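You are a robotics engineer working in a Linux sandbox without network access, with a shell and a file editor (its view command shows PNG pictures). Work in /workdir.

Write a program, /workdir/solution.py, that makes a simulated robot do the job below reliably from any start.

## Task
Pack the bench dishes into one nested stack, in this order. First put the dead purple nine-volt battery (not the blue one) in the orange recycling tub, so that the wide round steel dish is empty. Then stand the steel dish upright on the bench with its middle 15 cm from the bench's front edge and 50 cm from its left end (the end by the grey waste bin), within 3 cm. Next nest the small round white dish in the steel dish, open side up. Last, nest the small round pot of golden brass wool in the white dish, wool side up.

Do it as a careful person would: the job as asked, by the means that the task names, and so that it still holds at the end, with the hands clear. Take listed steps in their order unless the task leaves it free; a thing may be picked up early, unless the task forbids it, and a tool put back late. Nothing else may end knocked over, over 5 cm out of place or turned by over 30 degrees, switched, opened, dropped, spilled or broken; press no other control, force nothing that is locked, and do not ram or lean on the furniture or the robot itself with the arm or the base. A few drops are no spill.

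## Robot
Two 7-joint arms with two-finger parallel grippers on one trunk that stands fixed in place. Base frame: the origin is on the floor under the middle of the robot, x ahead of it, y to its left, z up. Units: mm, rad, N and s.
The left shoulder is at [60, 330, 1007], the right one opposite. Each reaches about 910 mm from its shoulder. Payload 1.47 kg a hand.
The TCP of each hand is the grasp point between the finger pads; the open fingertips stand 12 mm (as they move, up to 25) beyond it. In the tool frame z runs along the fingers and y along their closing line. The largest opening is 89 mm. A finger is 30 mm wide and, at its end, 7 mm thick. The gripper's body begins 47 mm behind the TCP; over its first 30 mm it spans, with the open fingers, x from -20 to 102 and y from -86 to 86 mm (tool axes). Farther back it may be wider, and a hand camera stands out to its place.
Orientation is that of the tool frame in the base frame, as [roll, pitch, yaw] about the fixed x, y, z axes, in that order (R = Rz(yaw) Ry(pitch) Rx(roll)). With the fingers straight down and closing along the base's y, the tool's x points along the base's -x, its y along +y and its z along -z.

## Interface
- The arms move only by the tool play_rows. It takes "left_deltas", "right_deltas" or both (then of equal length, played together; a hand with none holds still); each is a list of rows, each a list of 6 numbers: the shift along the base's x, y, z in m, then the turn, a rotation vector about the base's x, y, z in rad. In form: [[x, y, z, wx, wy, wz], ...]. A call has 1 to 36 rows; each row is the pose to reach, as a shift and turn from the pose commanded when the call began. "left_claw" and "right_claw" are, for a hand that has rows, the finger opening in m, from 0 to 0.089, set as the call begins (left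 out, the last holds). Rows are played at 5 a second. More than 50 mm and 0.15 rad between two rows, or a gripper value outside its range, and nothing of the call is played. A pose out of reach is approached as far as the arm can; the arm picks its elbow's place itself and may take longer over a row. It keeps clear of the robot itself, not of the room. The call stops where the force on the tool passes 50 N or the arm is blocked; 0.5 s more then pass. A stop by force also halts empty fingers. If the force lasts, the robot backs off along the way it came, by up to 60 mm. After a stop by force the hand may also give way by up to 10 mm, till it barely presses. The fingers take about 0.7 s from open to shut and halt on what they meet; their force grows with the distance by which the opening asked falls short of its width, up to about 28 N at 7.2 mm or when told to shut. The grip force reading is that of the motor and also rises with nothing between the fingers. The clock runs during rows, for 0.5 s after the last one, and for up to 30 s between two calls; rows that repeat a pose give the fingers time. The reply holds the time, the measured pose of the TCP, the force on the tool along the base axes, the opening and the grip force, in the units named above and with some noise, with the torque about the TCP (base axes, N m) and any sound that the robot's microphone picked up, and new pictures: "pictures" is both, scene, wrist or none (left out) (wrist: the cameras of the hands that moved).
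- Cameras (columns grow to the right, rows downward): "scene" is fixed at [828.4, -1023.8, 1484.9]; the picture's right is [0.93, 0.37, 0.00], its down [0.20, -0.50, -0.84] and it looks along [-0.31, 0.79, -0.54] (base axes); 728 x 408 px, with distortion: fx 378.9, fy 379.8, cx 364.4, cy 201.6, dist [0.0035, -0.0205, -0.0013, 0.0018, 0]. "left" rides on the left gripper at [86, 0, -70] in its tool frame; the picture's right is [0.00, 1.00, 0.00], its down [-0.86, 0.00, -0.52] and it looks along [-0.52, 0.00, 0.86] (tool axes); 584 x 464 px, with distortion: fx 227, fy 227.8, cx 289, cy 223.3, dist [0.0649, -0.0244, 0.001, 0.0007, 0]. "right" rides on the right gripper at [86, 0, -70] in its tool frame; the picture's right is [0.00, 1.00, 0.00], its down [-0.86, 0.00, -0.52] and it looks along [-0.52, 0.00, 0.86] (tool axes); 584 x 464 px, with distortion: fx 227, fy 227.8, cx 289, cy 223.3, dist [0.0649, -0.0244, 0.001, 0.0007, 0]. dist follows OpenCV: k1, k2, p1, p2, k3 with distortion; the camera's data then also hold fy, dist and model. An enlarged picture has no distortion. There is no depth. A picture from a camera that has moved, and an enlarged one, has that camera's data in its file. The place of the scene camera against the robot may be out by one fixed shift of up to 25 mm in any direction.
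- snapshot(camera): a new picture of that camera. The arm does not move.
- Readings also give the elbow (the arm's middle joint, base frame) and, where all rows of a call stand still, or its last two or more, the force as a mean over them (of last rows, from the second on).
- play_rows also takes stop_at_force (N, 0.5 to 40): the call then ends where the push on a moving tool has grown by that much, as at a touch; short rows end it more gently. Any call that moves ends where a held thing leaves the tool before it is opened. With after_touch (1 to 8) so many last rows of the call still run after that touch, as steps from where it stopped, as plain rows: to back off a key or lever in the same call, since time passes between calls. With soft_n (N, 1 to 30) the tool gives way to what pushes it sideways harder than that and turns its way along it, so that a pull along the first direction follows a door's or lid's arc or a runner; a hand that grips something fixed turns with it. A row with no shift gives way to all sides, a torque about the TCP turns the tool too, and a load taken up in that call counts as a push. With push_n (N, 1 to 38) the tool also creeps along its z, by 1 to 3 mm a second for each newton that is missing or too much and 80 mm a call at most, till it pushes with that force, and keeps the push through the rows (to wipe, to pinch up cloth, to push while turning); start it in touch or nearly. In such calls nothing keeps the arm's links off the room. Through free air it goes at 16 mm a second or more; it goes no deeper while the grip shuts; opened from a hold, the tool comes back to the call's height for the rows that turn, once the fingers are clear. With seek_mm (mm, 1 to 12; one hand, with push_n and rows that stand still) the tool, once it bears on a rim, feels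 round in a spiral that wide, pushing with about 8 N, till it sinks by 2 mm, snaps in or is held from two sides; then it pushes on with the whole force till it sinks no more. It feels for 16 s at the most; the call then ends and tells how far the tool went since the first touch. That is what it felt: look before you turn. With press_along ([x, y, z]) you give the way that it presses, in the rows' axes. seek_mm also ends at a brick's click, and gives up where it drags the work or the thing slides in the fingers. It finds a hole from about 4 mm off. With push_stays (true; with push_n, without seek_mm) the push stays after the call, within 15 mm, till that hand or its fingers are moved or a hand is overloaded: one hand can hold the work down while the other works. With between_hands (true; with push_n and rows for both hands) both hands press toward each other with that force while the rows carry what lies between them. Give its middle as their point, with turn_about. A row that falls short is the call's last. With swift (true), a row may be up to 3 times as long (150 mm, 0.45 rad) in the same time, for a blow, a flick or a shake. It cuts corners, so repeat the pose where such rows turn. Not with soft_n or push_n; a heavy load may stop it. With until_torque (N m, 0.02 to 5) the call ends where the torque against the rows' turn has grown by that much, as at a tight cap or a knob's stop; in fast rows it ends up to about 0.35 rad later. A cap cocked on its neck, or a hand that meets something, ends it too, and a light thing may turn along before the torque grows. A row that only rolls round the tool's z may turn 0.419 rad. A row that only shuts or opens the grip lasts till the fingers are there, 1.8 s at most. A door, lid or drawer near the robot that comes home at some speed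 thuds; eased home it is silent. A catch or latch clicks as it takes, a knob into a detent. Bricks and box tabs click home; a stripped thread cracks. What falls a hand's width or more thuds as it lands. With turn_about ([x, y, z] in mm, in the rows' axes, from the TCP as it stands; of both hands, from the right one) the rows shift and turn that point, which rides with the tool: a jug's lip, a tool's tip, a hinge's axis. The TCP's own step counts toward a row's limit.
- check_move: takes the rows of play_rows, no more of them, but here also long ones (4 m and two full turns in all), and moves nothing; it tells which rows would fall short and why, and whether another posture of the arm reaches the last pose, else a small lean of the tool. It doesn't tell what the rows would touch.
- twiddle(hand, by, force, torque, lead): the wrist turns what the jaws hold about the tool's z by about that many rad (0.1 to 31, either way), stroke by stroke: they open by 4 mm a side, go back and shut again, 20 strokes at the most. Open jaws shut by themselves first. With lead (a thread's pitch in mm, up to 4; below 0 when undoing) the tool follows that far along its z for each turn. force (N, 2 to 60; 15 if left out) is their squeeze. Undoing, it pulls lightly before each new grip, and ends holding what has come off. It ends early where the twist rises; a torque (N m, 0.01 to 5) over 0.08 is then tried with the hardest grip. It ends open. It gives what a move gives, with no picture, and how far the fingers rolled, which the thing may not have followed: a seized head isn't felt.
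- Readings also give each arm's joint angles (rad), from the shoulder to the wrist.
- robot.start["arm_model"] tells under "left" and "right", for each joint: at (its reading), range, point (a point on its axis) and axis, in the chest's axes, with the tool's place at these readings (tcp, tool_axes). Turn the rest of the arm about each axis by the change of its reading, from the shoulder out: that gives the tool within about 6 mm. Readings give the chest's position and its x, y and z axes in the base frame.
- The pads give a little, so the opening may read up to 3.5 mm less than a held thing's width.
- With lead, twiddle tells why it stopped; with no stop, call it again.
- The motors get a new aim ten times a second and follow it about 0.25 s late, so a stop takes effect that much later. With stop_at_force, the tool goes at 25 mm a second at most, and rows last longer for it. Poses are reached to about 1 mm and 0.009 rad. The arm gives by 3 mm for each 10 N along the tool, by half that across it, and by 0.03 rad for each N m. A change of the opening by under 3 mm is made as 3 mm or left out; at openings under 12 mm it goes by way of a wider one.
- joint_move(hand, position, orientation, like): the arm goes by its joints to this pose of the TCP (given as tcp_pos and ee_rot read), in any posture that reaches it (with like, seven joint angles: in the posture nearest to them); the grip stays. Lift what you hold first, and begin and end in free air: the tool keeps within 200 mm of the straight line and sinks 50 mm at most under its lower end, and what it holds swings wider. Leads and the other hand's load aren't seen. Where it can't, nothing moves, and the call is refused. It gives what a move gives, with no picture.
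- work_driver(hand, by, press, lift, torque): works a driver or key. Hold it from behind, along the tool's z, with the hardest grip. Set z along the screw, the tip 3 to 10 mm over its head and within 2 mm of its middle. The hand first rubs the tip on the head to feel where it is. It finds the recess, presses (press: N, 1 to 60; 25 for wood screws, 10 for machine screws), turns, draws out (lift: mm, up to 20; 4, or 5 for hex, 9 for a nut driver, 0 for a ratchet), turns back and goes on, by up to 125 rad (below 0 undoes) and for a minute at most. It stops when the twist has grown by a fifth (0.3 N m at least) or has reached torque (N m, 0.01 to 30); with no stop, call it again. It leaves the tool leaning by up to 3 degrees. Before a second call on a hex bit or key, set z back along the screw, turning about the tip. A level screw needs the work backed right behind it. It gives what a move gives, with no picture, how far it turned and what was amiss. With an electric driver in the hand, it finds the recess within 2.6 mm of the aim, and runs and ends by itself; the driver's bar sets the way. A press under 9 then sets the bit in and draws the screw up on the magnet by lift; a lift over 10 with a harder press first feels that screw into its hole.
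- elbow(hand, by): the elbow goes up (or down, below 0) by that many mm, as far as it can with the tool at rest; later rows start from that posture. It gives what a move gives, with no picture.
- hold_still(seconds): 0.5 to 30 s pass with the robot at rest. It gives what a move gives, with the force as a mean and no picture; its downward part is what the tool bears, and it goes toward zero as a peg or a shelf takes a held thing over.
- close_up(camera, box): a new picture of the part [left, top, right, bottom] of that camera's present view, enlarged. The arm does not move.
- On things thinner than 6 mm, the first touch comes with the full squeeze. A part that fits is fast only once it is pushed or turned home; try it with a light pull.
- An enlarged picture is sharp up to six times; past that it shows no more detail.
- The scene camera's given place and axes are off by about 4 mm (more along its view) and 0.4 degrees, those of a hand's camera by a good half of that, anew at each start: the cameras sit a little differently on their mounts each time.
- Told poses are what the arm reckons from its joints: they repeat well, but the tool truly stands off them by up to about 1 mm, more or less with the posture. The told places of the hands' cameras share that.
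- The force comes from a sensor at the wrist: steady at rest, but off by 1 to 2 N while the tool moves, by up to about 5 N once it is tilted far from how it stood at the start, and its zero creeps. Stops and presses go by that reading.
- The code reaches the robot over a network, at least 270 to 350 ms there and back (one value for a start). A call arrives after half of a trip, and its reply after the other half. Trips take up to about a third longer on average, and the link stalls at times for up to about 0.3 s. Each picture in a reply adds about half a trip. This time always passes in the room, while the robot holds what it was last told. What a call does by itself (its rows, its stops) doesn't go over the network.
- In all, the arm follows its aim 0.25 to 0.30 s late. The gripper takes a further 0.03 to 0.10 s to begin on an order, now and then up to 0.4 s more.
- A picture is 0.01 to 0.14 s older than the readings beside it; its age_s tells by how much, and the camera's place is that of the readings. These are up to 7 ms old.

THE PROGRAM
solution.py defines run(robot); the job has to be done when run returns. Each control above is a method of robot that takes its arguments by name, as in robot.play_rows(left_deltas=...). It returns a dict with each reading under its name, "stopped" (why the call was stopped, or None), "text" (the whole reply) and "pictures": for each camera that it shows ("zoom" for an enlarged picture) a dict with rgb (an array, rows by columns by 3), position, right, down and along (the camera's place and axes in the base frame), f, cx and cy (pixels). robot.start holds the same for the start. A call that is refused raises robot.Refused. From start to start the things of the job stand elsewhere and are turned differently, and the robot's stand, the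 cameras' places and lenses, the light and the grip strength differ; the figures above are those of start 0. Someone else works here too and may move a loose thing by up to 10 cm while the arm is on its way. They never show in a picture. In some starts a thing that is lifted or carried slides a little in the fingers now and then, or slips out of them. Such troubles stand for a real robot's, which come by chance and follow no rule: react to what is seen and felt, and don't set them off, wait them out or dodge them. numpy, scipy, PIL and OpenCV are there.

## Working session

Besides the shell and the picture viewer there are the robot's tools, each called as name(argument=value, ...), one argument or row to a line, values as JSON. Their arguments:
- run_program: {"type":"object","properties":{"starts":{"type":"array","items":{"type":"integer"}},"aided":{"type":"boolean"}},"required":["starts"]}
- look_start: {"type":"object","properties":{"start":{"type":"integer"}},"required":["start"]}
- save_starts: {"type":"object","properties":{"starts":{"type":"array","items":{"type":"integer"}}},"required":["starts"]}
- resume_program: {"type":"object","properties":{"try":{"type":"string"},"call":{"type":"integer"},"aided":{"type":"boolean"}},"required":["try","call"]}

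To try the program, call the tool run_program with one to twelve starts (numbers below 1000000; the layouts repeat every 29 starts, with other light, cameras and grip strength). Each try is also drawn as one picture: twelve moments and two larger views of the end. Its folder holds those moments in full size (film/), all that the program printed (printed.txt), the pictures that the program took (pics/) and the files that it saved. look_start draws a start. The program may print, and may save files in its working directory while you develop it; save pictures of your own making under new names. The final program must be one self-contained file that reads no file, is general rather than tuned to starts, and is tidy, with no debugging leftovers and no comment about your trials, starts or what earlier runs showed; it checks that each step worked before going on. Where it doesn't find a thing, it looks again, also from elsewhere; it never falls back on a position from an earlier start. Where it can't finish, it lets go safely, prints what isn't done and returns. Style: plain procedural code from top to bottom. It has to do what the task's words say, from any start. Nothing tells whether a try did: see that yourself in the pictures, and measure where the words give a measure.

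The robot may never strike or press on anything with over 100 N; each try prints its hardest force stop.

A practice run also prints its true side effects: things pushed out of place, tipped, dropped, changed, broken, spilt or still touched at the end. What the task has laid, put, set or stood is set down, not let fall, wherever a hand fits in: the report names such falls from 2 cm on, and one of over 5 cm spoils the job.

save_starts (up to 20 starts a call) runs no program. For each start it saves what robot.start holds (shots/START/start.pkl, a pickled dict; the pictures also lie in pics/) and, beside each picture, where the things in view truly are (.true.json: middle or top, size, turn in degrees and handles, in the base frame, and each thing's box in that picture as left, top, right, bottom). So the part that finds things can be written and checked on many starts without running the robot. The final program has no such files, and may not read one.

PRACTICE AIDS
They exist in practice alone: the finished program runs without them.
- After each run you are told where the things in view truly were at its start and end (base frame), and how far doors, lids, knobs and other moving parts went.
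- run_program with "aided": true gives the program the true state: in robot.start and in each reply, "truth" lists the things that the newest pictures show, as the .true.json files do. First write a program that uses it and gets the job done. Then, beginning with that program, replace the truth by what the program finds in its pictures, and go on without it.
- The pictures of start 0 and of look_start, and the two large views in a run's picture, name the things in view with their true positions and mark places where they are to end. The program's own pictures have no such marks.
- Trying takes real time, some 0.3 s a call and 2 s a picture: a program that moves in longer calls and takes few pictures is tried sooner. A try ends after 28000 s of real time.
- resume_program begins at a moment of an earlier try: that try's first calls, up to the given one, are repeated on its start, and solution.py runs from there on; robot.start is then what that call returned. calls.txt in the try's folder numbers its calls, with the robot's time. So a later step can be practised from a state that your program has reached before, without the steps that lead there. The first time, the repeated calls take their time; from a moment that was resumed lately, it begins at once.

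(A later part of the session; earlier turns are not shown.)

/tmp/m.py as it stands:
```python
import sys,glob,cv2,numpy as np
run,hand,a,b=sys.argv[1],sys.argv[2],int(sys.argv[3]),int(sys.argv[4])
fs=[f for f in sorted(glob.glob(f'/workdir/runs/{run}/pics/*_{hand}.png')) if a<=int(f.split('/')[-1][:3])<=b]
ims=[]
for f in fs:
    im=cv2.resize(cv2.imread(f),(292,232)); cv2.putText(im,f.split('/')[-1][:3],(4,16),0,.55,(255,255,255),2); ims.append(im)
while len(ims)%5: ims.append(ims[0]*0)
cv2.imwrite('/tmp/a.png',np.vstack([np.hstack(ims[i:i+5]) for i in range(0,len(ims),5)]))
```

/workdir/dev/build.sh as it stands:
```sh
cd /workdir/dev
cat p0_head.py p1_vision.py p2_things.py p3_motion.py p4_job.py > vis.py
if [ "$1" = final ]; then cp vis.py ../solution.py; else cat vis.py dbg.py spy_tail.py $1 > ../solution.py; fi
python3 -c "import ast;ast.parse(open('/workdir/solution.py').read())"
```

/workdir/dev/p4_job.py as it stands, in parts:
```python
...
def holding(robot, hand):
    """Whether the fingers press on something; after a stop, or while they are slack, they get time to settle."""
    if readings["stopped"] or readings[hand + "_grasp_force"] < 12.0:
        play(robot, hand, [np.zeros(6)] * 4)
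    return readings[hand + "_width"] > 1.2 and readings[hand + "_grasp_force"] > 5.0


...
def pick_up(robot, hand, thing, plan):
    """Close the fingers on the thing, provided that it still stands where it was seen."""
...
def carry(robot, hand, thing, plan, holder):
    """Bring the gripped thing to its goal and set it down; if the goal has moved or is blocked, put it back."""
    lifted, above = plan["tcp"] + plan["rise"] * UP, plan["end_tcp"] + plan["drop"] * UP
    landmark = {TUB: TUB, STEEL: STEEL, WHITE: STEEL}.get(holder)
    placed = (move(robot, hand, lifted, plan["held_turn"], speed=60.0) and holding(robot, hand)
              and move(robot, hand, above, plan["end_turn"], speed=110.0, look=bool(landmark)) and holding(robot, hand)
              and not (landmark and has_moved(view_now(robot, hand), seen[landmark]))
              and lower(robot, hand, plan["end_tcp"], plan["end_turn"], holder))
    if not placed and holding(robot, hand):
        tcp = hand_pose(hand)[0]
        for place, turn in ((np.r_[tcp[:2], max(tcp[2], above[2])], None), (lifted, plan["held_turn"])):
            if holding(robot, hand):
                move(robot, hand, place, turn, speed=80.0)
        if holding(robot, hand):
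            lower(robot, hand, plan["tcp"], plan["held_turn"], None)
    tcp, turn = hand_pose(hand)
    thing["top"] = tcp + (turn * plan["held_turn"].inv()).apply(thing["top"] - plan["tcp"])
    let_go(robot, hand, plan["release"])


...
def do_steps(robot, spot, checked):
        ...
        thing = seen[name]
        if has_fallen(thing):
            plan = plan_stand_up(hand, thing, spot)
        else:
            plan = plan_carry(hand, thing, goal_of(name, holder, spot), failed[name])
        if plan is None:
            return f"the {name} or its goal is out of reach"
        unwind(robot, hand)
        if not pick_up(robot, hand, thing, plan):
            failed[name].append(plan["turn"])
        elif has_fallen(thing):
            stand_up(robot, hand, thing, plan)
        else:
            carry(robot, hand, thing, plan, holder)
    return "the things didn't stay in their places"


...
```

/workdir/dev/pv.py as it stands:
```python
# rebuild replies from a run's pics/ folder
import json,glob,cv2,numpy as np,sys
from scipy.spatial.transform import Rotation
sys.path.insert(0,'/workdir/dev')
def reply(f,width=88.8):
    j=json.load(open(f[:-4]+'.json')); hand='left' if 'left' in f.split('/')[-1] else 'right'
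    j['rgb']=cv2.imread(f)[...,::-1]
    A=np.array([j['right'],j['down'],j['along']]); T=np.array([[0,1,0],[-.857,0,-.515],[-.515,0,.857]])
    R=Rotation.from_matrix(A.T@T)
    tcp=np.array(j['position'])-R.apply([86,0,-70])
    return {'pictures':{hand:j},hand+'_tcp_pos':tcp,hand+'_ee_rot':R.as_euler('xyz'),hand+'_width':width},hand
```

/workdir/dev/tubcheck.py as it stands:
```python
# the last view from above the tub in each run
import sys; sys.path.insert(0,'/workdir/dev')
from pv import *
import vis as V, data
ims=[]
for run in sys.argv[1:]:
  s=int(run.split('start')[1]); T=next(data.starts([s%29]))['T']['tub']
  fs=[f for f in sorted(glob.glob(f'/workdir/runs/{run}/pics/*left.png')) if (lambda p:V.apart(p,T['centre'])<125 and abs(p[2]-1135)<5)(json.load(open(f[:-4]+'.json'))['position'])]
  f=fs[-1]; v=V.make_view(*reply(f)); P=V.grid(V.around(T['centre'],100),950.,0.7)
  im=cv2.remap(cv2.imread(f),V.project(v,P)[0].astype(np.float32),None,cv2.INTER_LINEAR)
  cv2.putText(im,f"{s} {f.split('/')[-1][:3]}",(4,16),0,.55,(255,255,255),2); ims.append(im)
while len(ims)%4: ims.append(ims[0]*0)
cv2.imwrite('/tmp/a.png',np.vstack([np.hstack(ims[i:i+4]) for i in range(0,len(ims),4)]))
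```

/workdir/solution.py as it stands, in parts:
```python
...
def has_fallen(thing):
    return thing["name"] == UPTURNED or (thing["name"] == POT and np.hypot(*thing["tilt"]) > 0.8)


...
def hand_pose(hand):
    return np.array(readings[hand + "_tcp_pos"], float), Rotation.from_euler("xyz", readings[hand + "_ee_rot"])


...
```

View /tmp/a.png

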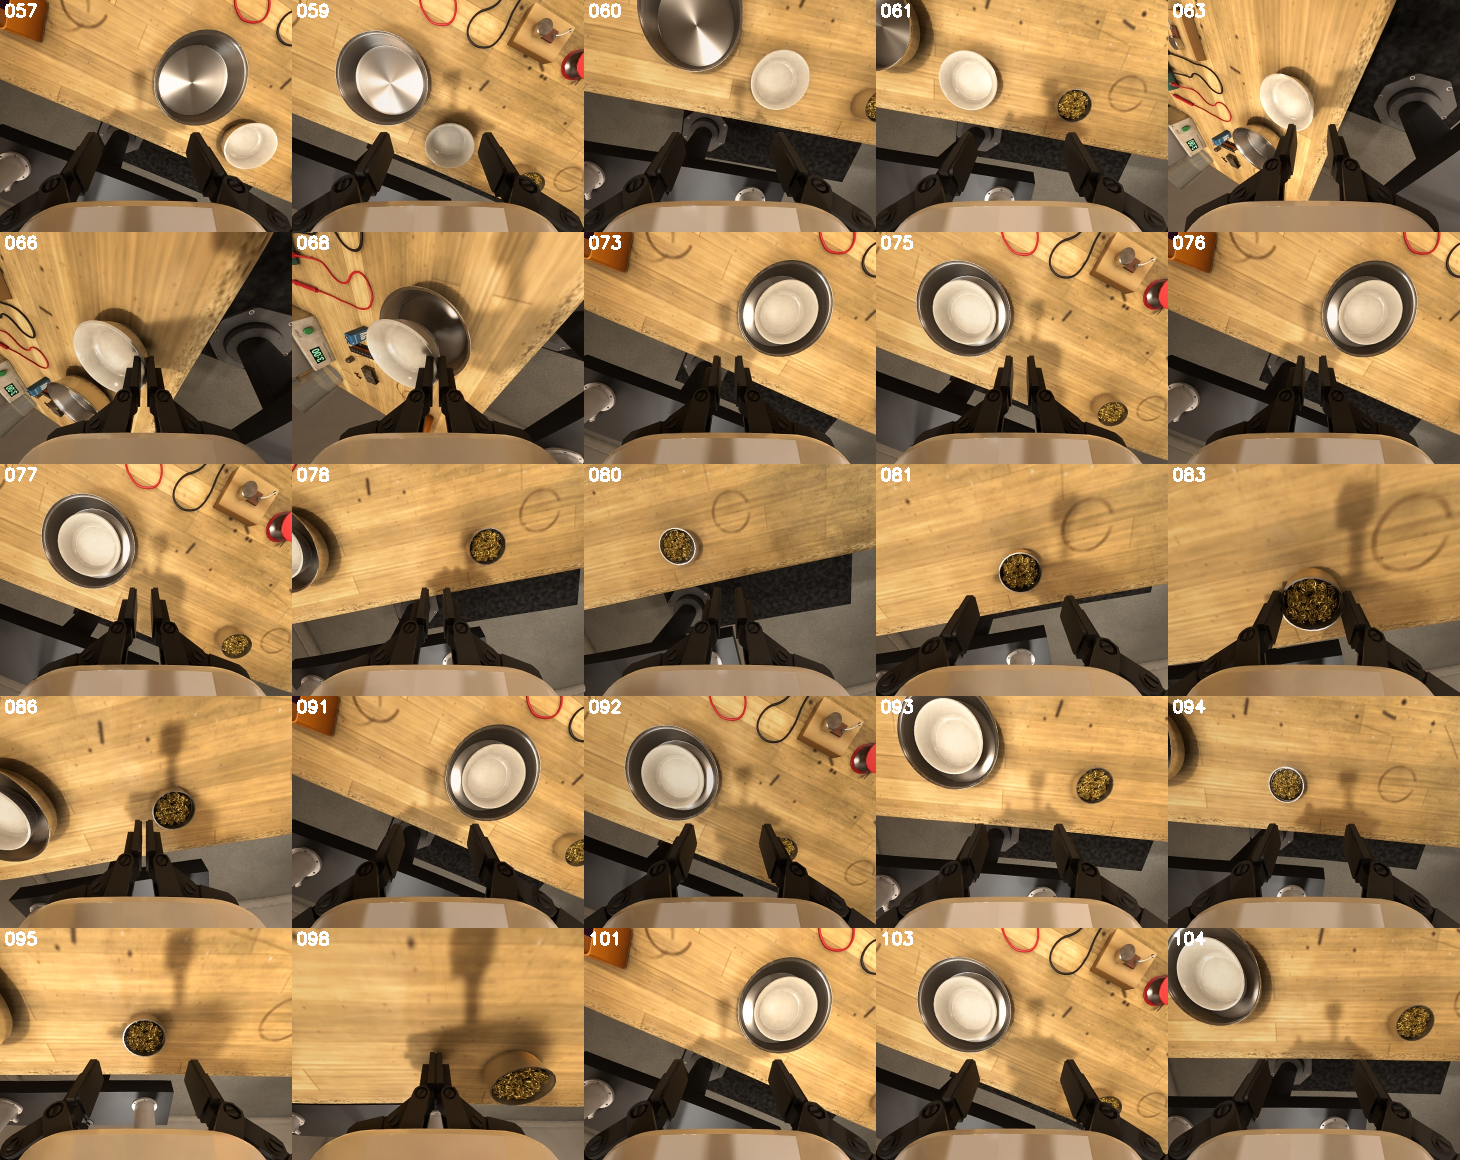

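```bash
cd /workdir/dev; mkdir -p bak3; cp p*.py bak3/; python3 - <<'E'
s=open('p4_job.py').read()
s=s.replace('''    if not placed and holding(robot, hand):
        tcp = hand_pose(hand)[0]
''','''    if not placed and not holding(robot, hand):
        print(f"The {thing['name']} slipped out of the fingers.")
    elif not placed:
        print(f"The {thing['name']} is put back: its goal has moved or is blocked.")
        tcp = hand_pose(hand)[0]
''')
s=s.replace('''        if not pick_up(robot, hand, thing, plan):
            failed[name].append(plan["turn"])
        elif has_fallen(thing):
''','''        if not pick_up(robot, hand, thing, plan):
            print(f"The {name} wasn't gripped where it was seen; looking again.")
            failed[name].append(plan["turn"])
        elif has_fallen(thing):
            print(f"The {name} has fallen over and is stood up.")
''')
open('p4_job.py','w').write(s)
E
sh build.sh final; diff bak3/p4_job.py p4_job.py; awk 'length>120' ../solution.py; python3 -m pyflakes ../solution.py 2>&1 | head; wc -l ../solution.py
```

```text
273c273,276
<     if not placed and holding(robot, hand):
---
>     if not placed and not holding(robot, hand):
>         print(f"The {thing['name']} slipped out of the fingers.")
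>     elif not placed:
>         print(f"The {thing['name']} is put back: its goal has moved or is blocked.")
356a360
>             print(f"The {name} wasn't gripped where it was seen; looking again.")
358a363
>             print(f"The {name} has fallen over and is stood up.")
python3.13: No module named pyflakes
953 ../solution.py
```

run_program(
  starts=[1024,1025,1026,1027,1028,1029,1030,1031,1032,1033,1034,1035],
)

```text
start 1024: the program ran to its end; ended at 218 s after 70 calls; force stops 0; side effects: none; picture: runs/021_start1024/film.png
truly, at the start (base frame, mm): nine volt battery middle [640.0, 210.0, 938.0], turned -90.0 degrees; battery recycling tub middle [686.0, 432.0, 930.0], turned -82.0 degrees; parts dish middle [640.0, 210.0, 921.0], turned -90.0 degrees; bare bench front top [640.0, -70.0, 900.0], turned -90.0 degrees; oil dish middle [573.0, -164.0, 916.0], turned -134.0 degrees; brass wool pot middle [572.0, -290.0, 913.0], turned -154.0 degrees
truly, at the end (base frame, mm): nine volt battery middle [686.0, 432.0, 928.0], turned -75.0 degrees; battery recycling tub middle [686.0, 432.0, 930.0], turned -82.0 degrees; parts dish middle [648.0, 23.0, 921.0], turned -91.0 degrees; bare bench front top [640.0, -70.0, 900.0], turned -90.0 degrees; oil dish middle [646.0, 21.0, 930.0], turned -134.0 degrees; brass wool pot middle [646.0, 21.0, 934.0], turned -149.0 degrees; grimy bridge cover middle [825.0, 250.0, 908.0], turned -78.0 degrees; solder spool middle [820.0, -280.0, 917.0], turned -150.0 degrees; spare pickup middle [830.0, 150.0, 908.0], turned -82.0 degrees; wiring block middle [830.0, -185.0, 916.0], turned -90.0 degrees; nine volt battery middle [810.0, 85.0, 924.0], turned -90.0 degrees; iron cord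 middle [855.0, -479.0, 906.0]; rusty screw middle [901.0, 315.0, 903.0], turned -90.0 degrees; grimy knob middle [900.0, 220.0, 910.0], turned -90.0 degrees
truly, parts that move: cleaner start button slides from 0 (shut) to 3 (open) mm: -0 at the start, -0 to -0 on the way, -0 at the end; heat dial turns from 0 (shut) to 240 (open) degrees: 0 at the start, 0 to 0 on the way, 0 at the end; soldering station switch turns from -22 (shut) to 22 (open) degrees: -22 at the start, -22 to -22 on the way, -22 at the end; meter dial turns from 0 (shut) to 100 (open) degrees: 0 at the start, 0 to 0 on the way, 0 at the end
Done: the battery is in the tub, and the three dishes stand nested on their spot.

start 1025: the program ran to its end; ended at 226 s after 70 calls; force stops 0; side effects: none; picture: runs/021_start1025/film.png
truly, at the start (base frame, mm): nine volt battery middle [590.0, 110.0, 938.0], turned -90.0 degrees; battery recycling tub middle [590.0, 311.0, 930.0], turned 34.0 degrees; parts dish middle [590.0, 110.0, 921.0], turned -90.0 degrees; bare bench front top [590.0, -170.0, 900.0], turned -90.0 degrees; oil dish middle [528.0, -324.0, 916.0], turned 100.0 degrees; brass wool pot middle [611.0, -561.0, 913.0], turned 24.0 degrees
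truly, at the end (base frame, mm): nine volt battery middle [591.0, 311.0, 928.0], turned -151.0 degrees; battery recycling tub middle [590.0, 311.0, 930.0], turned 34.0 degrees; parts dish middle [592.0, -78.0, 921.0], turned -90.0 degrees; bare bench front top [590.0, -170.0, 900.0], turned -90.0 degrees; oil dish middle [588.0, -78.0, 930.0], turned 102.0 degrees; brass wool pot middle [588.0, -79.0, 934.0], turned 23.0 degrees; solder spool middle [770.0, -380.0, 917.0], turned -150.0 degrees; wiring block middle [780.0, -285.0, 916.0], turned -90.0 degrees; grimy bridge cover middle [775.0, 150.0, 908.0], turned -78.0 degrees; black probe lead middle [805.0, -202.0, 903.0]; rusty screw middle [851.0, 215.0, 903.0], turned -90.0 degrees; rusty screw middle [860.0, 203.0, 903.0], turned -70.0 degrees; spare pickup middle [780.0, 50.0, 908.0], turned -82.0 degrees; grimy knob middle [850.0, 120.0, 910.0], turned -90.0 degrees; red probe lead middle [803.0, -106.0, 903.0]; nine volt battery middle [760.0, -15.0, 924.0], turned -90.0 degrees
truly, parts that move: cleaner start button slides from 0 (shut) to 3 (open) mm: -0 at the start, -0 to -0 on the way, -0 at the end; heat dial turns from 0 (shut) to 240 (open) degrees: 0 at the start, 0 to 0 on the way, 0 at the end
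Done: the battery is in the tub, and the three dishes stand nested on their spot.

start 1026: the program ran to its end; ended at 238 s after 77 calls; force stops 0; side effects: none; picture: runs/021_start1026/film.png
truly, at the start (base frame, mm): nine volt battery middle [540.0, 210.0, 938.0], turned -90.0 degrees; battery recycling tub middle [646.0, 359.0, 930.0], turned 42.0 degrees; parts dish middle [540.0, 210.0, 921.0], turned -90.0 degrees; bare bench front top [540.0, -70.0, 900.0], turned -90.0 degrees; oil dish middle [474.0, -136.0, 916.0], turned -113.0 degrees; brass wool pot middle [543.0, -282.0, 913.0], turned 111.0 degrees
truly, at the end (base frame, mm): battery recycling tub middle [646.0, 359.0, 930.0], turned 42.0 degrees; parts dish middle [549.0, 21.0, 921.0], turned -89.0 degrees; bare bench front top [540.0, -70.0, 900.0], turned -90.0 degrees; oil dish middle [548.0, 19.0, 930.0], turned -109.0 degrees; brass wool pot middle [548.0, 19.0, 934.0], turned 106.0 degrees; grimy bridge cover middle [725.0, 250.0, 908.0], turned -78.0 degrees; solder spool middle [720.0, -280.0, 917.0], turned -150.0 degrees; spare pickup middle [730.0, 150.0, 908.0], turned -82.0 degrees; wiring block middle [730.0, -185.0, 916.0], turned -90.0 degrees; nine volt battery middle [710.0, 85.0, 924.0], turned -90.0 degrees; iron cord middle [755.0, -479.0, 906.0]; grimy knob middle [800.0, 220.0, 910.0], turned -90.0 degrees; black probe lead middle [755.0, -102.0, 903.0]; soldering iron middle [919.0, -368.0, 943.0], turned -90.0 degrees; iron stand middle [900.0, -365.0, 930.0], turned -90.0 degrees; red probe lead middle [753.0, -6.0, 903.0]
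truly, parts that move: cleaner start button slides from 0 (shut) to 3 (open) mm: -0 at the start, -0 to -0 on the way, -0 at the end; ultrasonic cleaner lid turns from 0 (shut) to 98 (open) degrees: -0 at the start, -0 to -0 on the way, -0 at the end; heat dial turns from 0 (shut) to 240 (open) degrees: 0 at the start, 0 to 0 on the way, 0 at the end; soldering station switch turns from -22 (shut) to 22 (open) degrees: -22 at the start, -22 to -22 on the way, -22 at the end
The white dish wasn't gripped where it was seen; looking again.
Done: the battery is in the tub, and the three dishes stand nested on their spot.

start 1027: the program ran to its end; ended at 250 s after 81 calls; force stops 0; side effects: none; picture: runs/021_start1027/film.png
truly, at the start (base frame, mm): nine volt battery middle [540.0, 160.0, 938.0], turned -90.0 degrees; battery recycling tub middle [645.0, 309.0, 930.0], turned -172.0 degrees; parts dish middle [540.0, 160.0, 921.0], turned -90.0 degrees; bare bench front top [540.0, -120.0, 900.0], turned -90.0 degrees; oil dish middle [499.0, -186.0, 916.0], turned 99.0 degrees; brass wool pot middle [515.0, -499.0, 913.0], turned 146.0 degrees
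truly, at the end (base frame, mm): battery recycling tub middle [645.0, 309.0, 930.0], turned -172.0 degrees; parts dish middle [545.0, -29.0, 921.0], turned -90.0 degrees; bare bench front top [540.0, -120.0, 900.0], turned -90.0 degrees; oil dish middle [546.0, -31.0, 930.0], turned 98.0 degrees; brass wool pot middle [546.0, -31.0, 934.0], turned 152.0 degrees; solder spool middle [720.0, -330.0, 917.0], turned -150.0 degrees; grimy bridge cover middle [725.0, 200.0, 908.0], turned -78.0 degrees; wiring block middle [730.0, -235.0, 916.0], turned -90.0 degrees; spare pickup middle [730.0, 100.0, 908.0], turned -82.0 degrees; grimy knob middle [800.0, 170.0, 910.0], turned -90.0 degrees; black probe lead middle [755.0, -152.0, 903.0]; nine volt battery middle [710.0, 35.0, 924.0], turned -90.0 degrees; iron cord middle [755.0, -529.0, 906.0]; soldering iron middle [919.0, -418.0, 943.0], turned -90.0 degrees; red probe lead middle [753.0, -56.0, 903.0]
truly, parts that move: cleaner start button slides from 0 (shut) to 3 (open) mm: -0 at the start, -0 to -0 on the way, -0 at the end; ultrasonic cleaner lid turns from 0 (shut) to 98 (open) degrees: -0 at the start, -0 to -0 on the way, -0 at the end; heat dial turns from 0 (shut) to 240 (open) degrees: 0 at the start, 0 to 0 on the way, 0 at the end; soldering station switch turns from -22 (shut) to 22 (open) degrees: -22 at the start, -22 to -22 on the way, -22 at the end
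The brass wool pot wasn't gripped where it was seen; looking again.
Done: the battery is in the tub, and the three dishes stand nested on their spot.

start 1028: the program ran to its end; ended at 219 s after 70 calls; force stops 0; side effects: none; picture: runs/021_start1028/film.png
truly, at the start (base frame, mm): nine volt battery middle [590.0, 160.0, 938.0], turned -90.0 degrees; battery recycling tub middle [707.0, 306.0, 930.0], turned 52.0 degrees; parts dish middle [590.0, 160.0, 921.0], turned -90.0 degrees; bare bench front top [590.0, -120.0, 900.0], turned -90.0 degrees; oil dish middle [526.0, -188.0, 916.0], turned 59.0 degrees; brass wool pot middle [477.0, -414.0, 913.0], turned 58.0 degrees
truly, at the end (base frame, mm): nine volt battery middle [707.0, 307.0, 928.0], turned -120.0 degrees; battery recycling tub middle [707.0, 306.0, 930.0], turned 52.0 degrees; parts dish middle [596.0, -28.0, 921.0], turned -89.0 degrees; bare bench front top [590.0, -120.0, 900.0], turned -90.0 degrees; oil dish middle [594.0, -29.0, 930.0], turned 59.0 degrees; brass wool pot middle [592.0, -29.0, 934.0], turned 58.0 degrees; solder spool middle [770.0, -330.0, 917.0], turned -150.0 degrees; grimy bridge cover middle [775.0, 200.0, 908.0], turned -78.0 degrees; wiring block middle [780.0, -235.0, 916.0], turned -90.0 degrees; spare pickup middle [780.0, 100.0, 908.0], turned -82.0 degrees; rusty screw middle [851.0, 265.0, 903.0], turned -90.0 degrees; black probe lead middle [805.0, -152.0, 903.0]; rusty screw middle [860.0, 253.0, 903.0], turned -70.0 degrees; nine volt battery middle [760.0, 35.0, 924.0], turned -90.0 degrees; grimy knob middle [850.0, 170.0, 910.0], turned -90.0 degrees; iron cord middle [805.0, -529.0, 906.0]
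truly, parts that move: cleaner start button slides from 0 (shut) to 3 (open) mm: -0 at the start, -0 to -0 on the way, -0 at the end; heat dial turns from 0 (shut) to 240 (open) degrees: 0 at the start, 0 to 0 on the way, 0 at the end; soldering station switch turns from -22 (shut) to 22 (open) degrees: -22 at the start, -22 to -22 on the way, -22 at the end; ultrasonic cleaner lid turns from 0 (shut) to 98 (open) degrees: -0 at the start, -0 to -0 on the way, -0 at the end; meter dial turns from 0 (shut) to 100 (open) degrees: 0 at the start, 0 to 0 on the way, 0 at the end
Done: the battery is in the tub, and the three dishes stand nested on their spot.

start 1029: the program ran to its end; ended at 226 s after 70 calls; force stops 0; side effects: none; picture: runs/021_start1029/film.png
truly, at the start (base frame, mm): nine volt battery middle [640.0, 210.0, 938.0], turned -90.0 degrees; battery recycling tub middle [604.0, 470.0, 930.0], turned 175.0 degrees; parts dish middle [640.0, 210.0, 921.0], turned -90.0 degrees; bare bench front top [640.0, -70.0, 900.0], turned -90.0 degrees; oil dish middle [618.0, -134.0, 916.0], turned 171.0 degrees; brass wool pot middle [717.0, -463.0, 913.0], turned 157.0 degrees
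truly, at the end (base frame, mm): battery recycling tub middle [604.0, 470.0, 930.0], turned 175.0 degrees; parts dish middle [645.0, 21.0, 921.0], turned -89.0 degrees; bare bench front top [640.0, -70.0, 900.0], turned -90.0 degrees; oil dish middle [642.0, 22.0, 930.0], turned 172.0 degrees; brass wool pot middle [643.0, 22.0, 934.0], turned 159.0 degrees; grimy bridge cover middle [825.0, 250.0, 908.0], turned -78.0 degrees; solder spool middle [820.0, -280.0, 917.0], turned -150.0 degrees; spare pickup middle [830.0, 150.0, 908.0], turned -82.0 degrees; wiring block middle [830.0, -185.0, 916.0], turned -90.0 degrees; nine volt battery middle [810.0, 85.0, 924.0], turned -90.0 degrees; iron cord middle [855.0, -479.0, 906.0]; grimy knob middle [900.0, 220.0, 910.0], turned -90.0 degrees
truly, parts that move: cleaner start button slides from 0 (shut) to 3 (open) mm: -0 at the start, -0 to -0 on the way, -0 at the end; heat dial turns from 0 (shut) to 240 (open) degrees: 0 at the start, 0 to 0 on the way, 0 at the end; soldering station switch turns from -22 (shut) to 22 (open) degrees: -22 at the start, -22 to -22 on the way, -22 at the end; ultrasonic cleaner lid turns from 0 (shut) to 98 (open) degrees: -0 at the start, -0 to -0 on the way, -0 at the end; meter dial turns from 0 (shut) to 100 (open) degrees: 0 at the start, 0 to 0 on the way, 0 at the end
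Done: the battery is in the tub, and the three dishes stand nested on their spot.

start 1030: the program ran to its end; ended at 331 s after 115 calls; force stops 0; side effects: none; picture: runs/021_start1030/film.png
truly, at the start (base frame, mm): nine volt battery middle [540.0, 160.0, 938.0], turned -90.0 degrees; battery recycling tub middle [519.0, 396.0, 930.0], turned 41.0 degrees; parts dish middle [540.0, 160.0, 921.0], turned -90.0 degrees; bare bench front top [540.0, -120.0, 900.0], turned -90.0 degrees; oil dish middle [492.0, -205.0, 916.0], turned 53.0 degrees; brass wool pot middle [621.0, -524.0, 913.0], turned 24.0 degrees
truly, at the end (base frame, mm): battery recycling tub middle [519.0, 396.0, 930.0], turned 41.0 degrees; parts dish middle [546.0, -27.0, 921.0], turned -89.0 degrees; bare bench front top [540.0, -120.0, 900.0], turned -90.0 degrees; oil dish middle [544.0, -29.0, 930.0], turned 55.0 degrees; brass wool pot middle [544.0, -30.0, 934.0], turned 20.0 degrees; solder spool middle [720.0, -330.0, 917.0], turned -150.0 degrees; grimy bridge cover middle [725.0, 200.0, 908.0], turned -78.0 degrees; wiring block middle [730.0, -235.0, 916.0], turned -90.0 degrees; spare pickup middle [730.0, 100.0, 908.0], turned -82.0 degrees; grimy knob middle [800.0, 170.0, 910.0], turned -90.0 degrees; black probe lead middle [755.0, -152.0, 903.0]; nine volt battery middle [710.0, 35.0, 924.0], turned -90.0 degrees; iron cord middle [755.0, -529.0, 906.0]; soldering iron middle [919.0, -418.0, 943.0], turned -90.0 degrees; red probe lead middle [753.0, -56.0, 903.0]
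truly, parts that move: cleaner start button slides from 0 (shut) to 3 (open) mm: -0 at the start, -0 to -0 on the way, -0 at the end; ultrasonic cleaner lid turns from 0 (shut) to 98 (open) degrees: -0 at the start, -0 to -0 on the way, -0 at the end; heat dial turns from 0 (shut) to 240 (open) degrees: 0 at the start, 0 to 0 on the way, 0 at the end; soldering station switch turns from -22 (shut) to 22 (open) degrees: -22 at the start, -22 to -22 on the way, -22 at the end
The purple battery slipped out of the fingers.
The purple battery slipped out of the fingers.
The purple battery slipped out of the fingers.
The brass wool pot slipped out of the fingers.
Done: the battery is in the tub, and the three dishes stand nested on their spot.

start 1031: the program ran to its end; ended at 220 s after 70 calls; force stops 0; side effects: none; picture: runs/021_start1031/film.png
truly, at the start (base frame, mm): nine volt battery middle [590.0, 160.0, 938.0], turned -90.0 degrees; battery recycling tub middle [671.0, 336.0, 930.0], turned 67.0 degrees; parts dish middle [590.0, 160.0, 921.0], turned -90.0 degrees; bare bench front top [590.0, -120.0, 900.0], turned -90.0 degrees; oil dish middle [544.0, -316.0, 916.0], turned 74.0 degrees; brass wool pot middle [587.0, -536.0, 913.0], turned 153.0 degrees
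truly, at the end (base frame, mm): nine volt battery middle [671.0, 336.0, 928.0], turned -105.0 degrees; battery recycling tub middle [671.0, 336.0, 930.0], turned 67.0 degrees; parts dish middle [593.0, -28.0, 921.0], turned -89.0 degrees; bare bench front top [590.0, -120.0, 900.0], turned -90.0 degrees; oil dish middle [592.0, -26.0, 930.0], turned 76.0 degrees; brass wool pot middle [593.0, -26.0, 934.0], turned 152.0 degrees; solder spool middle [770.0, -330.0, 917.0], turned -150.0 degrees; grimy bridge cover middle [775.0, 200.0, 908.0], turned -78.0 degrees; wiring block middle [780.0, -235.0, 916.0], turned -90.0 degrees; spare pickup middle [780.0, 100.0, 908.0], turned -82.0 degrees; rusty screw middle [851.0, 265.0, 903.0], turned -90.0 degrees; black probe lead middle [805.0, -152.0, 903.0]; rusty screw middle [860.0, 253.0, 903.0], turned -70.0 degrees; nine volt battery middle [760.0, 35.0, 924.0], turned -90.0 degrees; grimy knob middle [850.0, 170.0, 910.0], turned -90.0 degrees; iron cord middle [805.0, -529.0, 906.0]
truly, parts that move: cleaner start button slides from 0 (shut) to 3 (open) mm: -0 at the start, -0 to -0 on the way, -0 at the end; heat dial turns from 0 (shut) to 240 (open) degrees: 0 at the start, 0 to 0 on the way, 0 at the end; soldering station switch turns from -22 (shut) to 22 (open) degrees: -22 at the start, -22 to -22 on the way, -22 at the end
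Done: the battery is in the tub, and the three dishes stand nested on their spot.

start 1032: the program ran to its end; ended at 250 s after 81 calls; force stops 0; side effects: none; picture: runs/021_start1032/film.png
truly, at the start (base frame, mm): nine volt battery middle [540.0, 110.0, 938.0], turned -90.0 degrees; battery recycling tub middle [511.0, 249.0, 930.0], turned 2.0 degrees; parts dish middle [540.0, 110.0, 921.0], turned -90.0 degrees; bare bench front top [540.0, -170.0, 900.0], turned -90.0 degrees; oil dish middle [520.0, -271.0, 916.0], turned 64.0 degrees; brass wool pot middle [508.0, -432.0, 913.0], turned -42.0 degrees; nine volt battery middle [710.0, -15.0, 924.0], turned -90.0 degrees; grimy bridge cover middle [725.0, 150.0, 908.0], turned -78.0 degrees
truly, at the end (base frame, mm): nine volt battery middle [511.0, 250.0, 928.0], turned -90.0 degrees; battery recycling tub middle [511.0, 249.0, 930.0], turned 2.0 degrees; parts dish middle [547.0, -79.0, 921.0], turned -89.0 degrees; bare bench front top [540.0, -170.0, 900.0], turned -90.0 degrees; oil dish middle [546.0, -79.0, 930.0], turned 62.0 degrees; brass wool pot middle [546.0, -79.0, 934.0], turned -39.0 degrees; solder spool middle [720.0, -380.0, 917.0], turned -150.0 degrees; wiring block middle [730.0, -285.0, 916.0], turned -90.0 degrees; grimy bridge cover middle [725.0, 150.0, 908.0], turned -78.0 degrees; black probe lead middle [755.0, -202.0, 903.0]; spare pickup middle [730.0, 50.0, 908.0], turned -82.0 degrees; grimy knob middle [800.0, 120.0, 910.0], turned -90.0 degrees; red probe lead middle [753.0, -106.0, 903.0]; iron cord middle [755.0, -579.0, 906.0]; nine volt battery middle [710.0, -15.0, 924.0], turned -90.0 degrees; soldering iron middle [919.0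, -468.0, 943.0], turned -90.0 degrees
truly, parts that move: cleaner start button slides from 0 (shut) to 3 (open) mm: -0 at the start, -0 to -0 on the way, -0 at the end; heat dial turns from 0 (shut) to 240 (open) degrees: 0 at the start, 0 to 0 on the way, 0 at the end
The brass wool pot slipped out of the fingers.
Done: the battery is in the tub, and the three dishes stand nested on their spot.

start 1033: the program ran to its end; ended at 241 s after 77 calls; force stops 0; side effects: none; picture: runs/021_start1033/film.png
truly, at the start (base frame, mm): nine volt battery middle [540.0, 160.0, 938.0], turned -90.0 degrees; battery recycling tub middle [583.0, 316.0, 930.0], turned 76.0 degrees; parts dish middle [540.0, 160.0, 921.0], turned -90.0 degrees; bare bench front top [540.0, -120.0, 900.0], turned -90.0 degrees; oil dish middle [515.0, -220.0, 916.0], turned 85.0 degrees; brass wool pot middle [501.0, -549.0, 913.0], turned -32.0 degrees; nine volt battery middle [710.0, 35.0, 924.0], turned -90.0 degrees
truly, at the end (base frame, mm): nine volt battery middle [583.0, 316.0, 928.0], turned -105.0 degrees; battery recycling tub middle [583.0, 316.0, 930.0], turned 76.0 degrees; parts dish middle [547.0, -29.0, 921.0], turned -89.0 degrees; bare bench front top [540.0, -120.0, 900.0], turned -90.0 degrees; oil dish middle [544.0, -30.0, 930.0], turned 86.0 degrees; brass wool pot middle [545.0, -30.0, 934.0], turned -33.0 degrees; solder spool middle [720.0, -330.0, 917.0], turned -150.0 degrees; grimy bridge cover middle [725.0, 200.0, 908.0], turned -78.0 degrees; wiring block middle [730.0, -235.0, 916.0], turned -90.0 degrees; spare pickup middle [730.0, 100.0, 908.0], turned -82.0 degrees; grimy knob middle [800.0, 170.0, 910.0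], turned -90.0 degrees; black probe lead middle [755.0, -152.0, 903.0]; nine volt battery middle [710.0, 35.0, 924.0], turned -90.0 degrees; iron cord middle [755.0, -529.0, 906.0]; soldering iron middle [919.0, -418.0, 943.0], turned -90.0 degrees; red probe lead middle [753.0, -56.0, 903.0]
truly, parts that move: cleaner start button slides from 0 (shut) to 3 (open) mm: -0 at the start, -0 to -0 on the way, -0 at the end; ultrasonic cleaner lid turns from 0 (shut) to 98 (open) degrees: -0 at the start, -0 to -0 on the way, -0 at the end; heat dial turns from 0 (shut) to 240 (open) degrees: 0 at the start, 0 to 0 on the way, 0 at the end; soldering station switch turns from -22 (shut) to 22 (open) degrees: -22 at the start, -22 to -22 on the way, -22 at the end
The white dish wasn't gripped where it was seen; looking again.
Done: the battery is in the tub, and the three dishes stand nested on their spot.

start 1034: the program ran to its end; ended at 216 s after 70 calls; force stops 0; side effects: none; picture: runs/021_start1034/film.png
truly, at the start (base frame, mm): nine volt battery middle [640.0, 210.0, 938.0], turned -90.0 degrees; battery recycling tub middle [637.0, 448.0, 930.0], turned 161.0 degrees; parts dish middle [640.0, 210.0, 921.0], turned -90.0 degrees; bare bench front top [640.0, -70.0, 900.0], turned -90.0 degrees; oil dish middle [583.0, -170.0, 916.0], turned -92.0 degrees; brass wool pot middle [702.0, -173.0, 913.0], turned 165.0 degrees
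truly, at the end (base frame, mm): battery recycling tub middle [637.0, 448.0, 930.0], turned 161.0 degrees; parts dish middle [646.0, 21.0, 921.0], turned -90.0 degrees; bare bench front top [640.0, -70.0, 900.0], turned -90.0 degrees; oil dish middle [642.0, 22.0, 930.0], turned -90.0 degrees; brass wool pot middle [642.0, 22.0, 934.0], turned 166.0 degrees; grimy bridge cover middle [825.0, 250.0, 908.0], turned -78.0 degrees; solder spool middle [820.0, -280.0, 917.0], turned -150.0 degrees; spare pickup middle [830.0, 150.0, 908.0], turned -82.0 degrees; wiring block middle [830.0, -185.0, 916.0], turned -90.0 degrees; nine volt battery middle [810.0, 85.0, 924.0], turned -90.0 degrees; iron cord middle [855.0, -479.0, 906.0]; grimy knob middle [900.0, 220.0, 910.0], turned -90.0 degrees
truly, parts that move: cleaner start button slides from 0 (shut) to 3 (open) mm: -0 at the start, -0 to -0 on the way, -0 at the end; heat dial turns from 0 (shut) to 240 (open) degrees: 0 at the start, 0 to 0 on the way, 0 at the end; soldering station switch turns from -22 (shut) to 22 (open) degrees: -22 at the start, -22 to -22 on the way, -22 at the end; meter dial turns from 0 (shut) to 100 (open) degrees: 0 at the start, 0 to 0 on the way, 0 at the end
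Done: the battery is in the tub, and the three dishes stand nested on their spot.

start 1035: the program ran to its end; ended at 220 s after 70 calls; force stops 0; side effects: none; picture: runs/021_start1035/film.png
truly, at the start (base frame, mm): nine volt battery middle [540.0, 160.0, 938.0], turned -90.0 degrees; battery recycling tub middle [450.0, 326.0, 930.0], turned -126.0 degrees; parts dish middle [540.0, 160.0, 921.0], turned -90.0 degrees; bare bench front top [540.0, -120.0, 900.0], turned -90.0 degrees; oil dish middle [512.0, -202.0, 916.0], turned -141.0 degrees; brass wool pot middle [456.0, -422.0, 913.0], turned -52.0 degrees
truly, at the end (base frame, mm): nine volt battery middle [451.0, 326.0, 928.0], turned -120.0 degrees; battery recycling tub middle [450.0, 326.0, 930.0], turned -126.0 degrees; parts dish middle [548.0, -29.0, 921.0], turned -89.0 degrees; bare bench front top [540.0, -120.0, 900.0], turned -90.0 degrees; oil dish middle [544.0, -31.0, 930.0], turned -140.0 degrees; brass wool pot middle [545.0, -32.0, 934.0], turned -52.0 degrees; solder spool middle [720.0, -330.0, 917.0], turned -150.0 degrees; grimy bridge cover middle [725.0, 200.0, 908.0], turned -78.0 degrees; wiring block middle [730.0, -235.0, 916.0], turned -90.0 degrees; spare pickup middle [730.0, 100.0, 908.0], turned -82.0 degrees; grimy knob middle [800.0, 170.0, 910.0], turned -90.0 degrees; black probe lead middle [755.0, -152.0, 903.0]; nine volt battery middle [710.0, 35.0, 924.0], turned -90.0 degrees; iron cord middle [755.0, -529.0, 906.0]; soldering iron middle [919.0, -418.0, 943.0], turned -90.0 degrees; red probe lead middle [753.0, -55.0, 903.0]
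truly, parts that move: cleaner start button slides from 0 (shut) to 3 (open) mm: -0 at the start, -0 to -0 on the way, -0 at the end; ultrasonic cleaner lid turns from 0 (shut) to 98 (open) degrees: -0 at the start, -0 to -0 on the way, -0 at the end; heat dial turns from 0 (shut) to 240 (open) degrees: 0 at the start, 0 to 0 on the way, 0 at the end; soldering station switch turns from -22 (shut) to 22 (open) degrees: -22 at the start, -22 to -22 on the way, -22 at the end
Done: the battery is in the tub, and the three dishes stand nested on their spot.
```

```bash
cd /workdir; python3 dev/tubcheck.py 021_start1026 021_start1027 021_start1029 021_start1030 021_start1034; cp /tmp/a.png /tmp/b.png; python3 /tmp/m.py 021_start1030 left 19 85; sed -n 11,62p runs/021_start1030/calls.txt | tr '\n' ';'
```

```text
11 58.1 s play_rows;12 60.6 s play_rows;13 62.9 s play_rows;14 65.8 s play_rows;15 67.9 s play_rows;16 71.3 s play_rows;17 74.2 s play_rows;18 76.3 s play_rows;19 78.9 s play_rows;20 80.5 s play_rows;21 82.4 s play_rows;22 84.3 s play_rows;23 87.2 s play_rows;24 89.2 s play_rows;25 91.9 s play_rows;26 94.0 s play_rows;27 97.3 s play_rows;28 100.2 s play_rows;29 102.3 s play_rows;30 104.3 s play_rows;31 106.0 s play_rows;32 107.8 s play_rows;33 109.7 s play_rows;34 112.6 s play_rows;35 114.8 s play_rows;36 117.5 s play_rows;37 119.5 s play_rows;38 122.8 s play_rows;39 125.7 s play_rows;40 127.7 s play_rows;41 129.7 s play_rows;42 131.3 s play_rows;43 133.4 s play_rows;44 135.3 s play_rows;45 138.2 s play_rows;46 140.2 s play_rows;47 143.2 s play_rows;48 145.3 s play_rows;49 148.5 s play_rows;50 151.4 s play_rows;51 153.5 s play_rows;52 156.2 s play_rows;53 159.6 s play_rows;54 165.1 s play_rows;55 166.9 s play_rows;56 169.0 s play_rows;57 172.3 s play_rows;58 174.4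 s play_rows;59 178.5 s play_rows;60 180.9 s play_rows;61 184.9 s play_rows;62 188.4 s play_rows;
```

View /tmp/b.png

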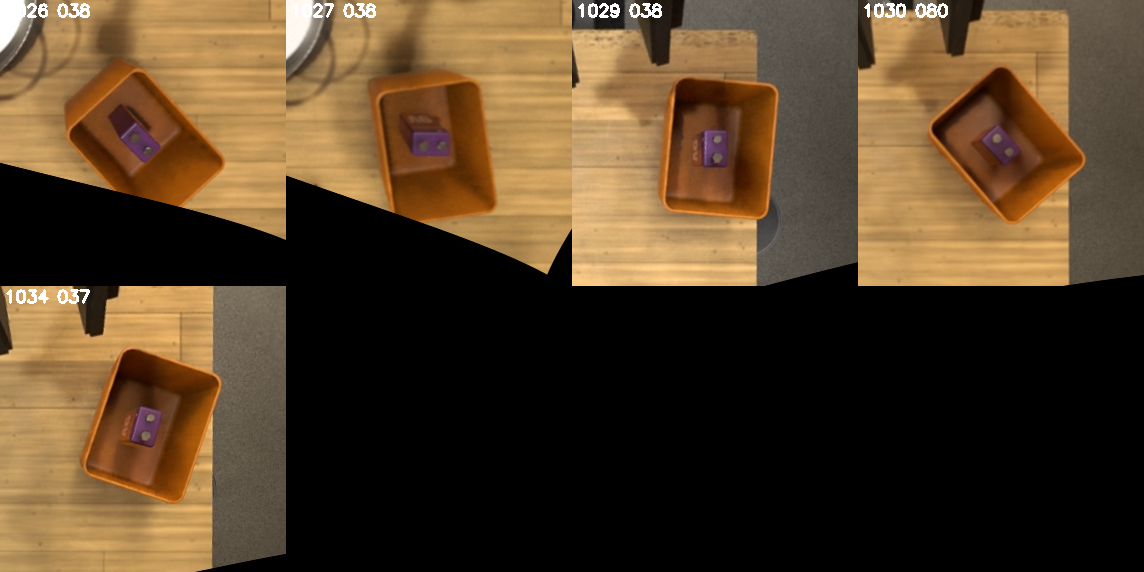

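View /tmp/a.png

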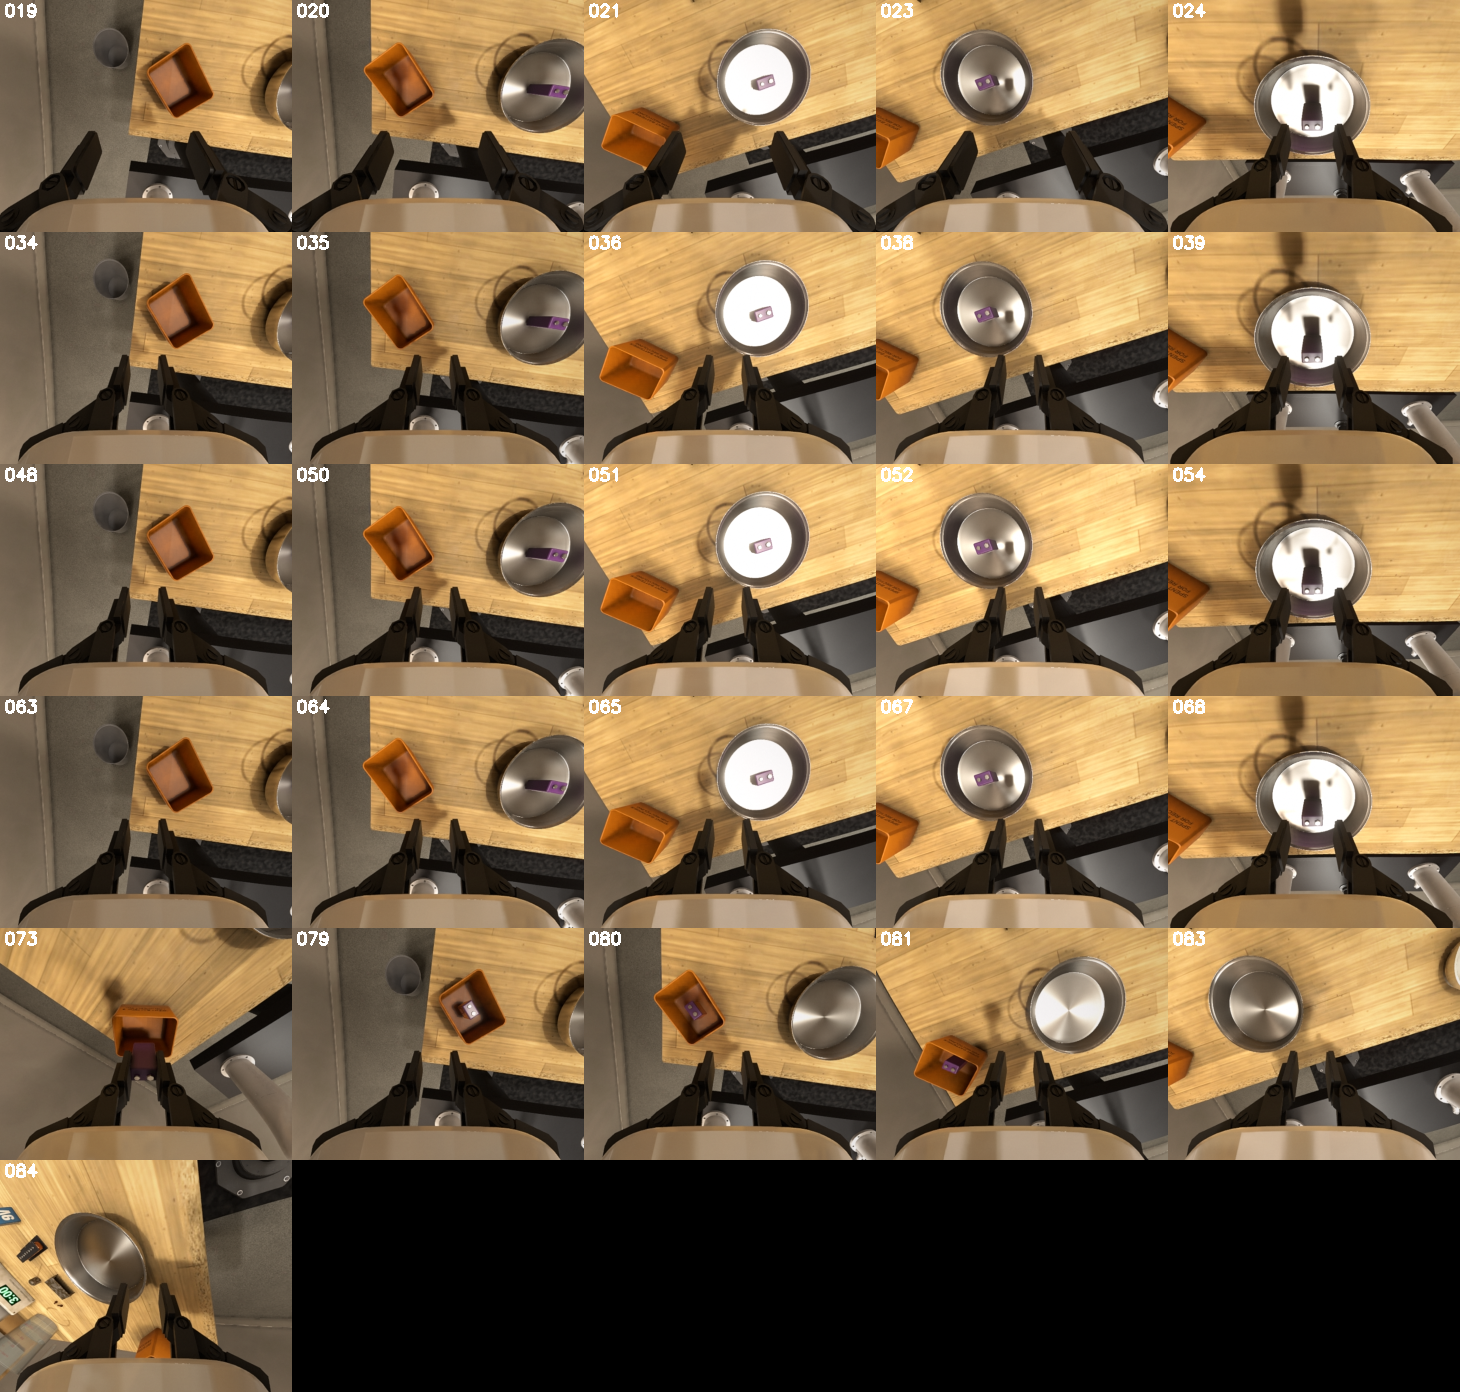

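```bash
cd /workdir; cp solution.py dev/final_v3.py; sh dev/build.sh
```

```text
(no output)
```

run_program(
  starts=[1030],
  aided=true,
)

```text
start 1030: the program ran to its end; ended at 266 s after 88 calls; force stops 0; side effects: none; picture: runs/022_start1030/film.png
truly, at the start (base frame, mm): nine volt battery middle [540.0, 160.0, 938.0], turned -90.0 degrees; battery recycling tub middle [519.0, 396.0, 930.0], turned 41.0 degrees; parts dish middle [540.0, 160.0, 921.0], turned -90.0 degrees; bare bench front top [540.0, -120.0, 900.0], turned -90.0 degrees; oil dish middle [492.0, -205.0, 916.0], turned 53.0 degrees; brass wool pot middle [621.0, -524.0, 913.0], turned 24.0 degrees
truly, at the end (base frame, mm): battery recycling tub middle [519.0, 396.0, 930.0], turned 41.0 degrees; parts dish middle [548.0, -29.0, 921.0], turned -75.0 degrees; bare bench front top [540.0, -120.0, 900.0], turned -90.0 degrees; oil dish middle [548.0, -29.0, 930.0], turned 55.0 degrees; brass wool pot middle [549.0, -29.0, 934.0], turned 26.0 degrees; solder spool middle [720.0, -330.0, 917.0], turned -150.0 degrees; grimy bridge cover middle [725.0, 200.0, 908.0], turned -78.0 degrees; wiring block middle [730.0, -235.0, 916.0], turned -90.0 degrees; spare pickup middle [730.0, 100.0, 908.0], turned -82.0 degrees; grimy knob middle [800.0, 170.0, 910.0], turned -90.0 degrees; black probe lead middle [755.0, -152.0, 903.0]; nine volt battery middle [710.0, 35.0, 924.0], turned -90.0 degrees; iron cord middle [755.0, -529.0, 906.0]; soldering iron middle [919.0, -418.0, 943.0], turned -90.0 degrees; red probe lead middle [753.0, -56.0, 903.0]
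truly, parts that move: cleaner start button slides from 0 (shut) to 3 (open) mm: -0 at the start, -0 to -0 on the way, -0 at the end; ultrasonic cleaner lid turns from 0 (shut) to 98 (open) degrees: -0 at the start, -0 to -0 on the way, -0 at the end; heat dial turns from 0 (shut) to 240 (open) degrees: 0 at the start, 0 to 0 on the way, 0 at the end; soldering station switch turns from -22 (shut) to 22 (open) degrees: -22 at the start, -22 to -22 on the way, -22 at the end
The steel dish wasn't gripped where it was seen; looking again.
The steel dish slipped out of the fingers.
The brass wool pot slipped out of the fingers.
Done: the battery is in the tub, and the three dishes stand nested on their spot.
pur+ ste- ste+ ste+ whi+ bra+ t=266 pics 52
```

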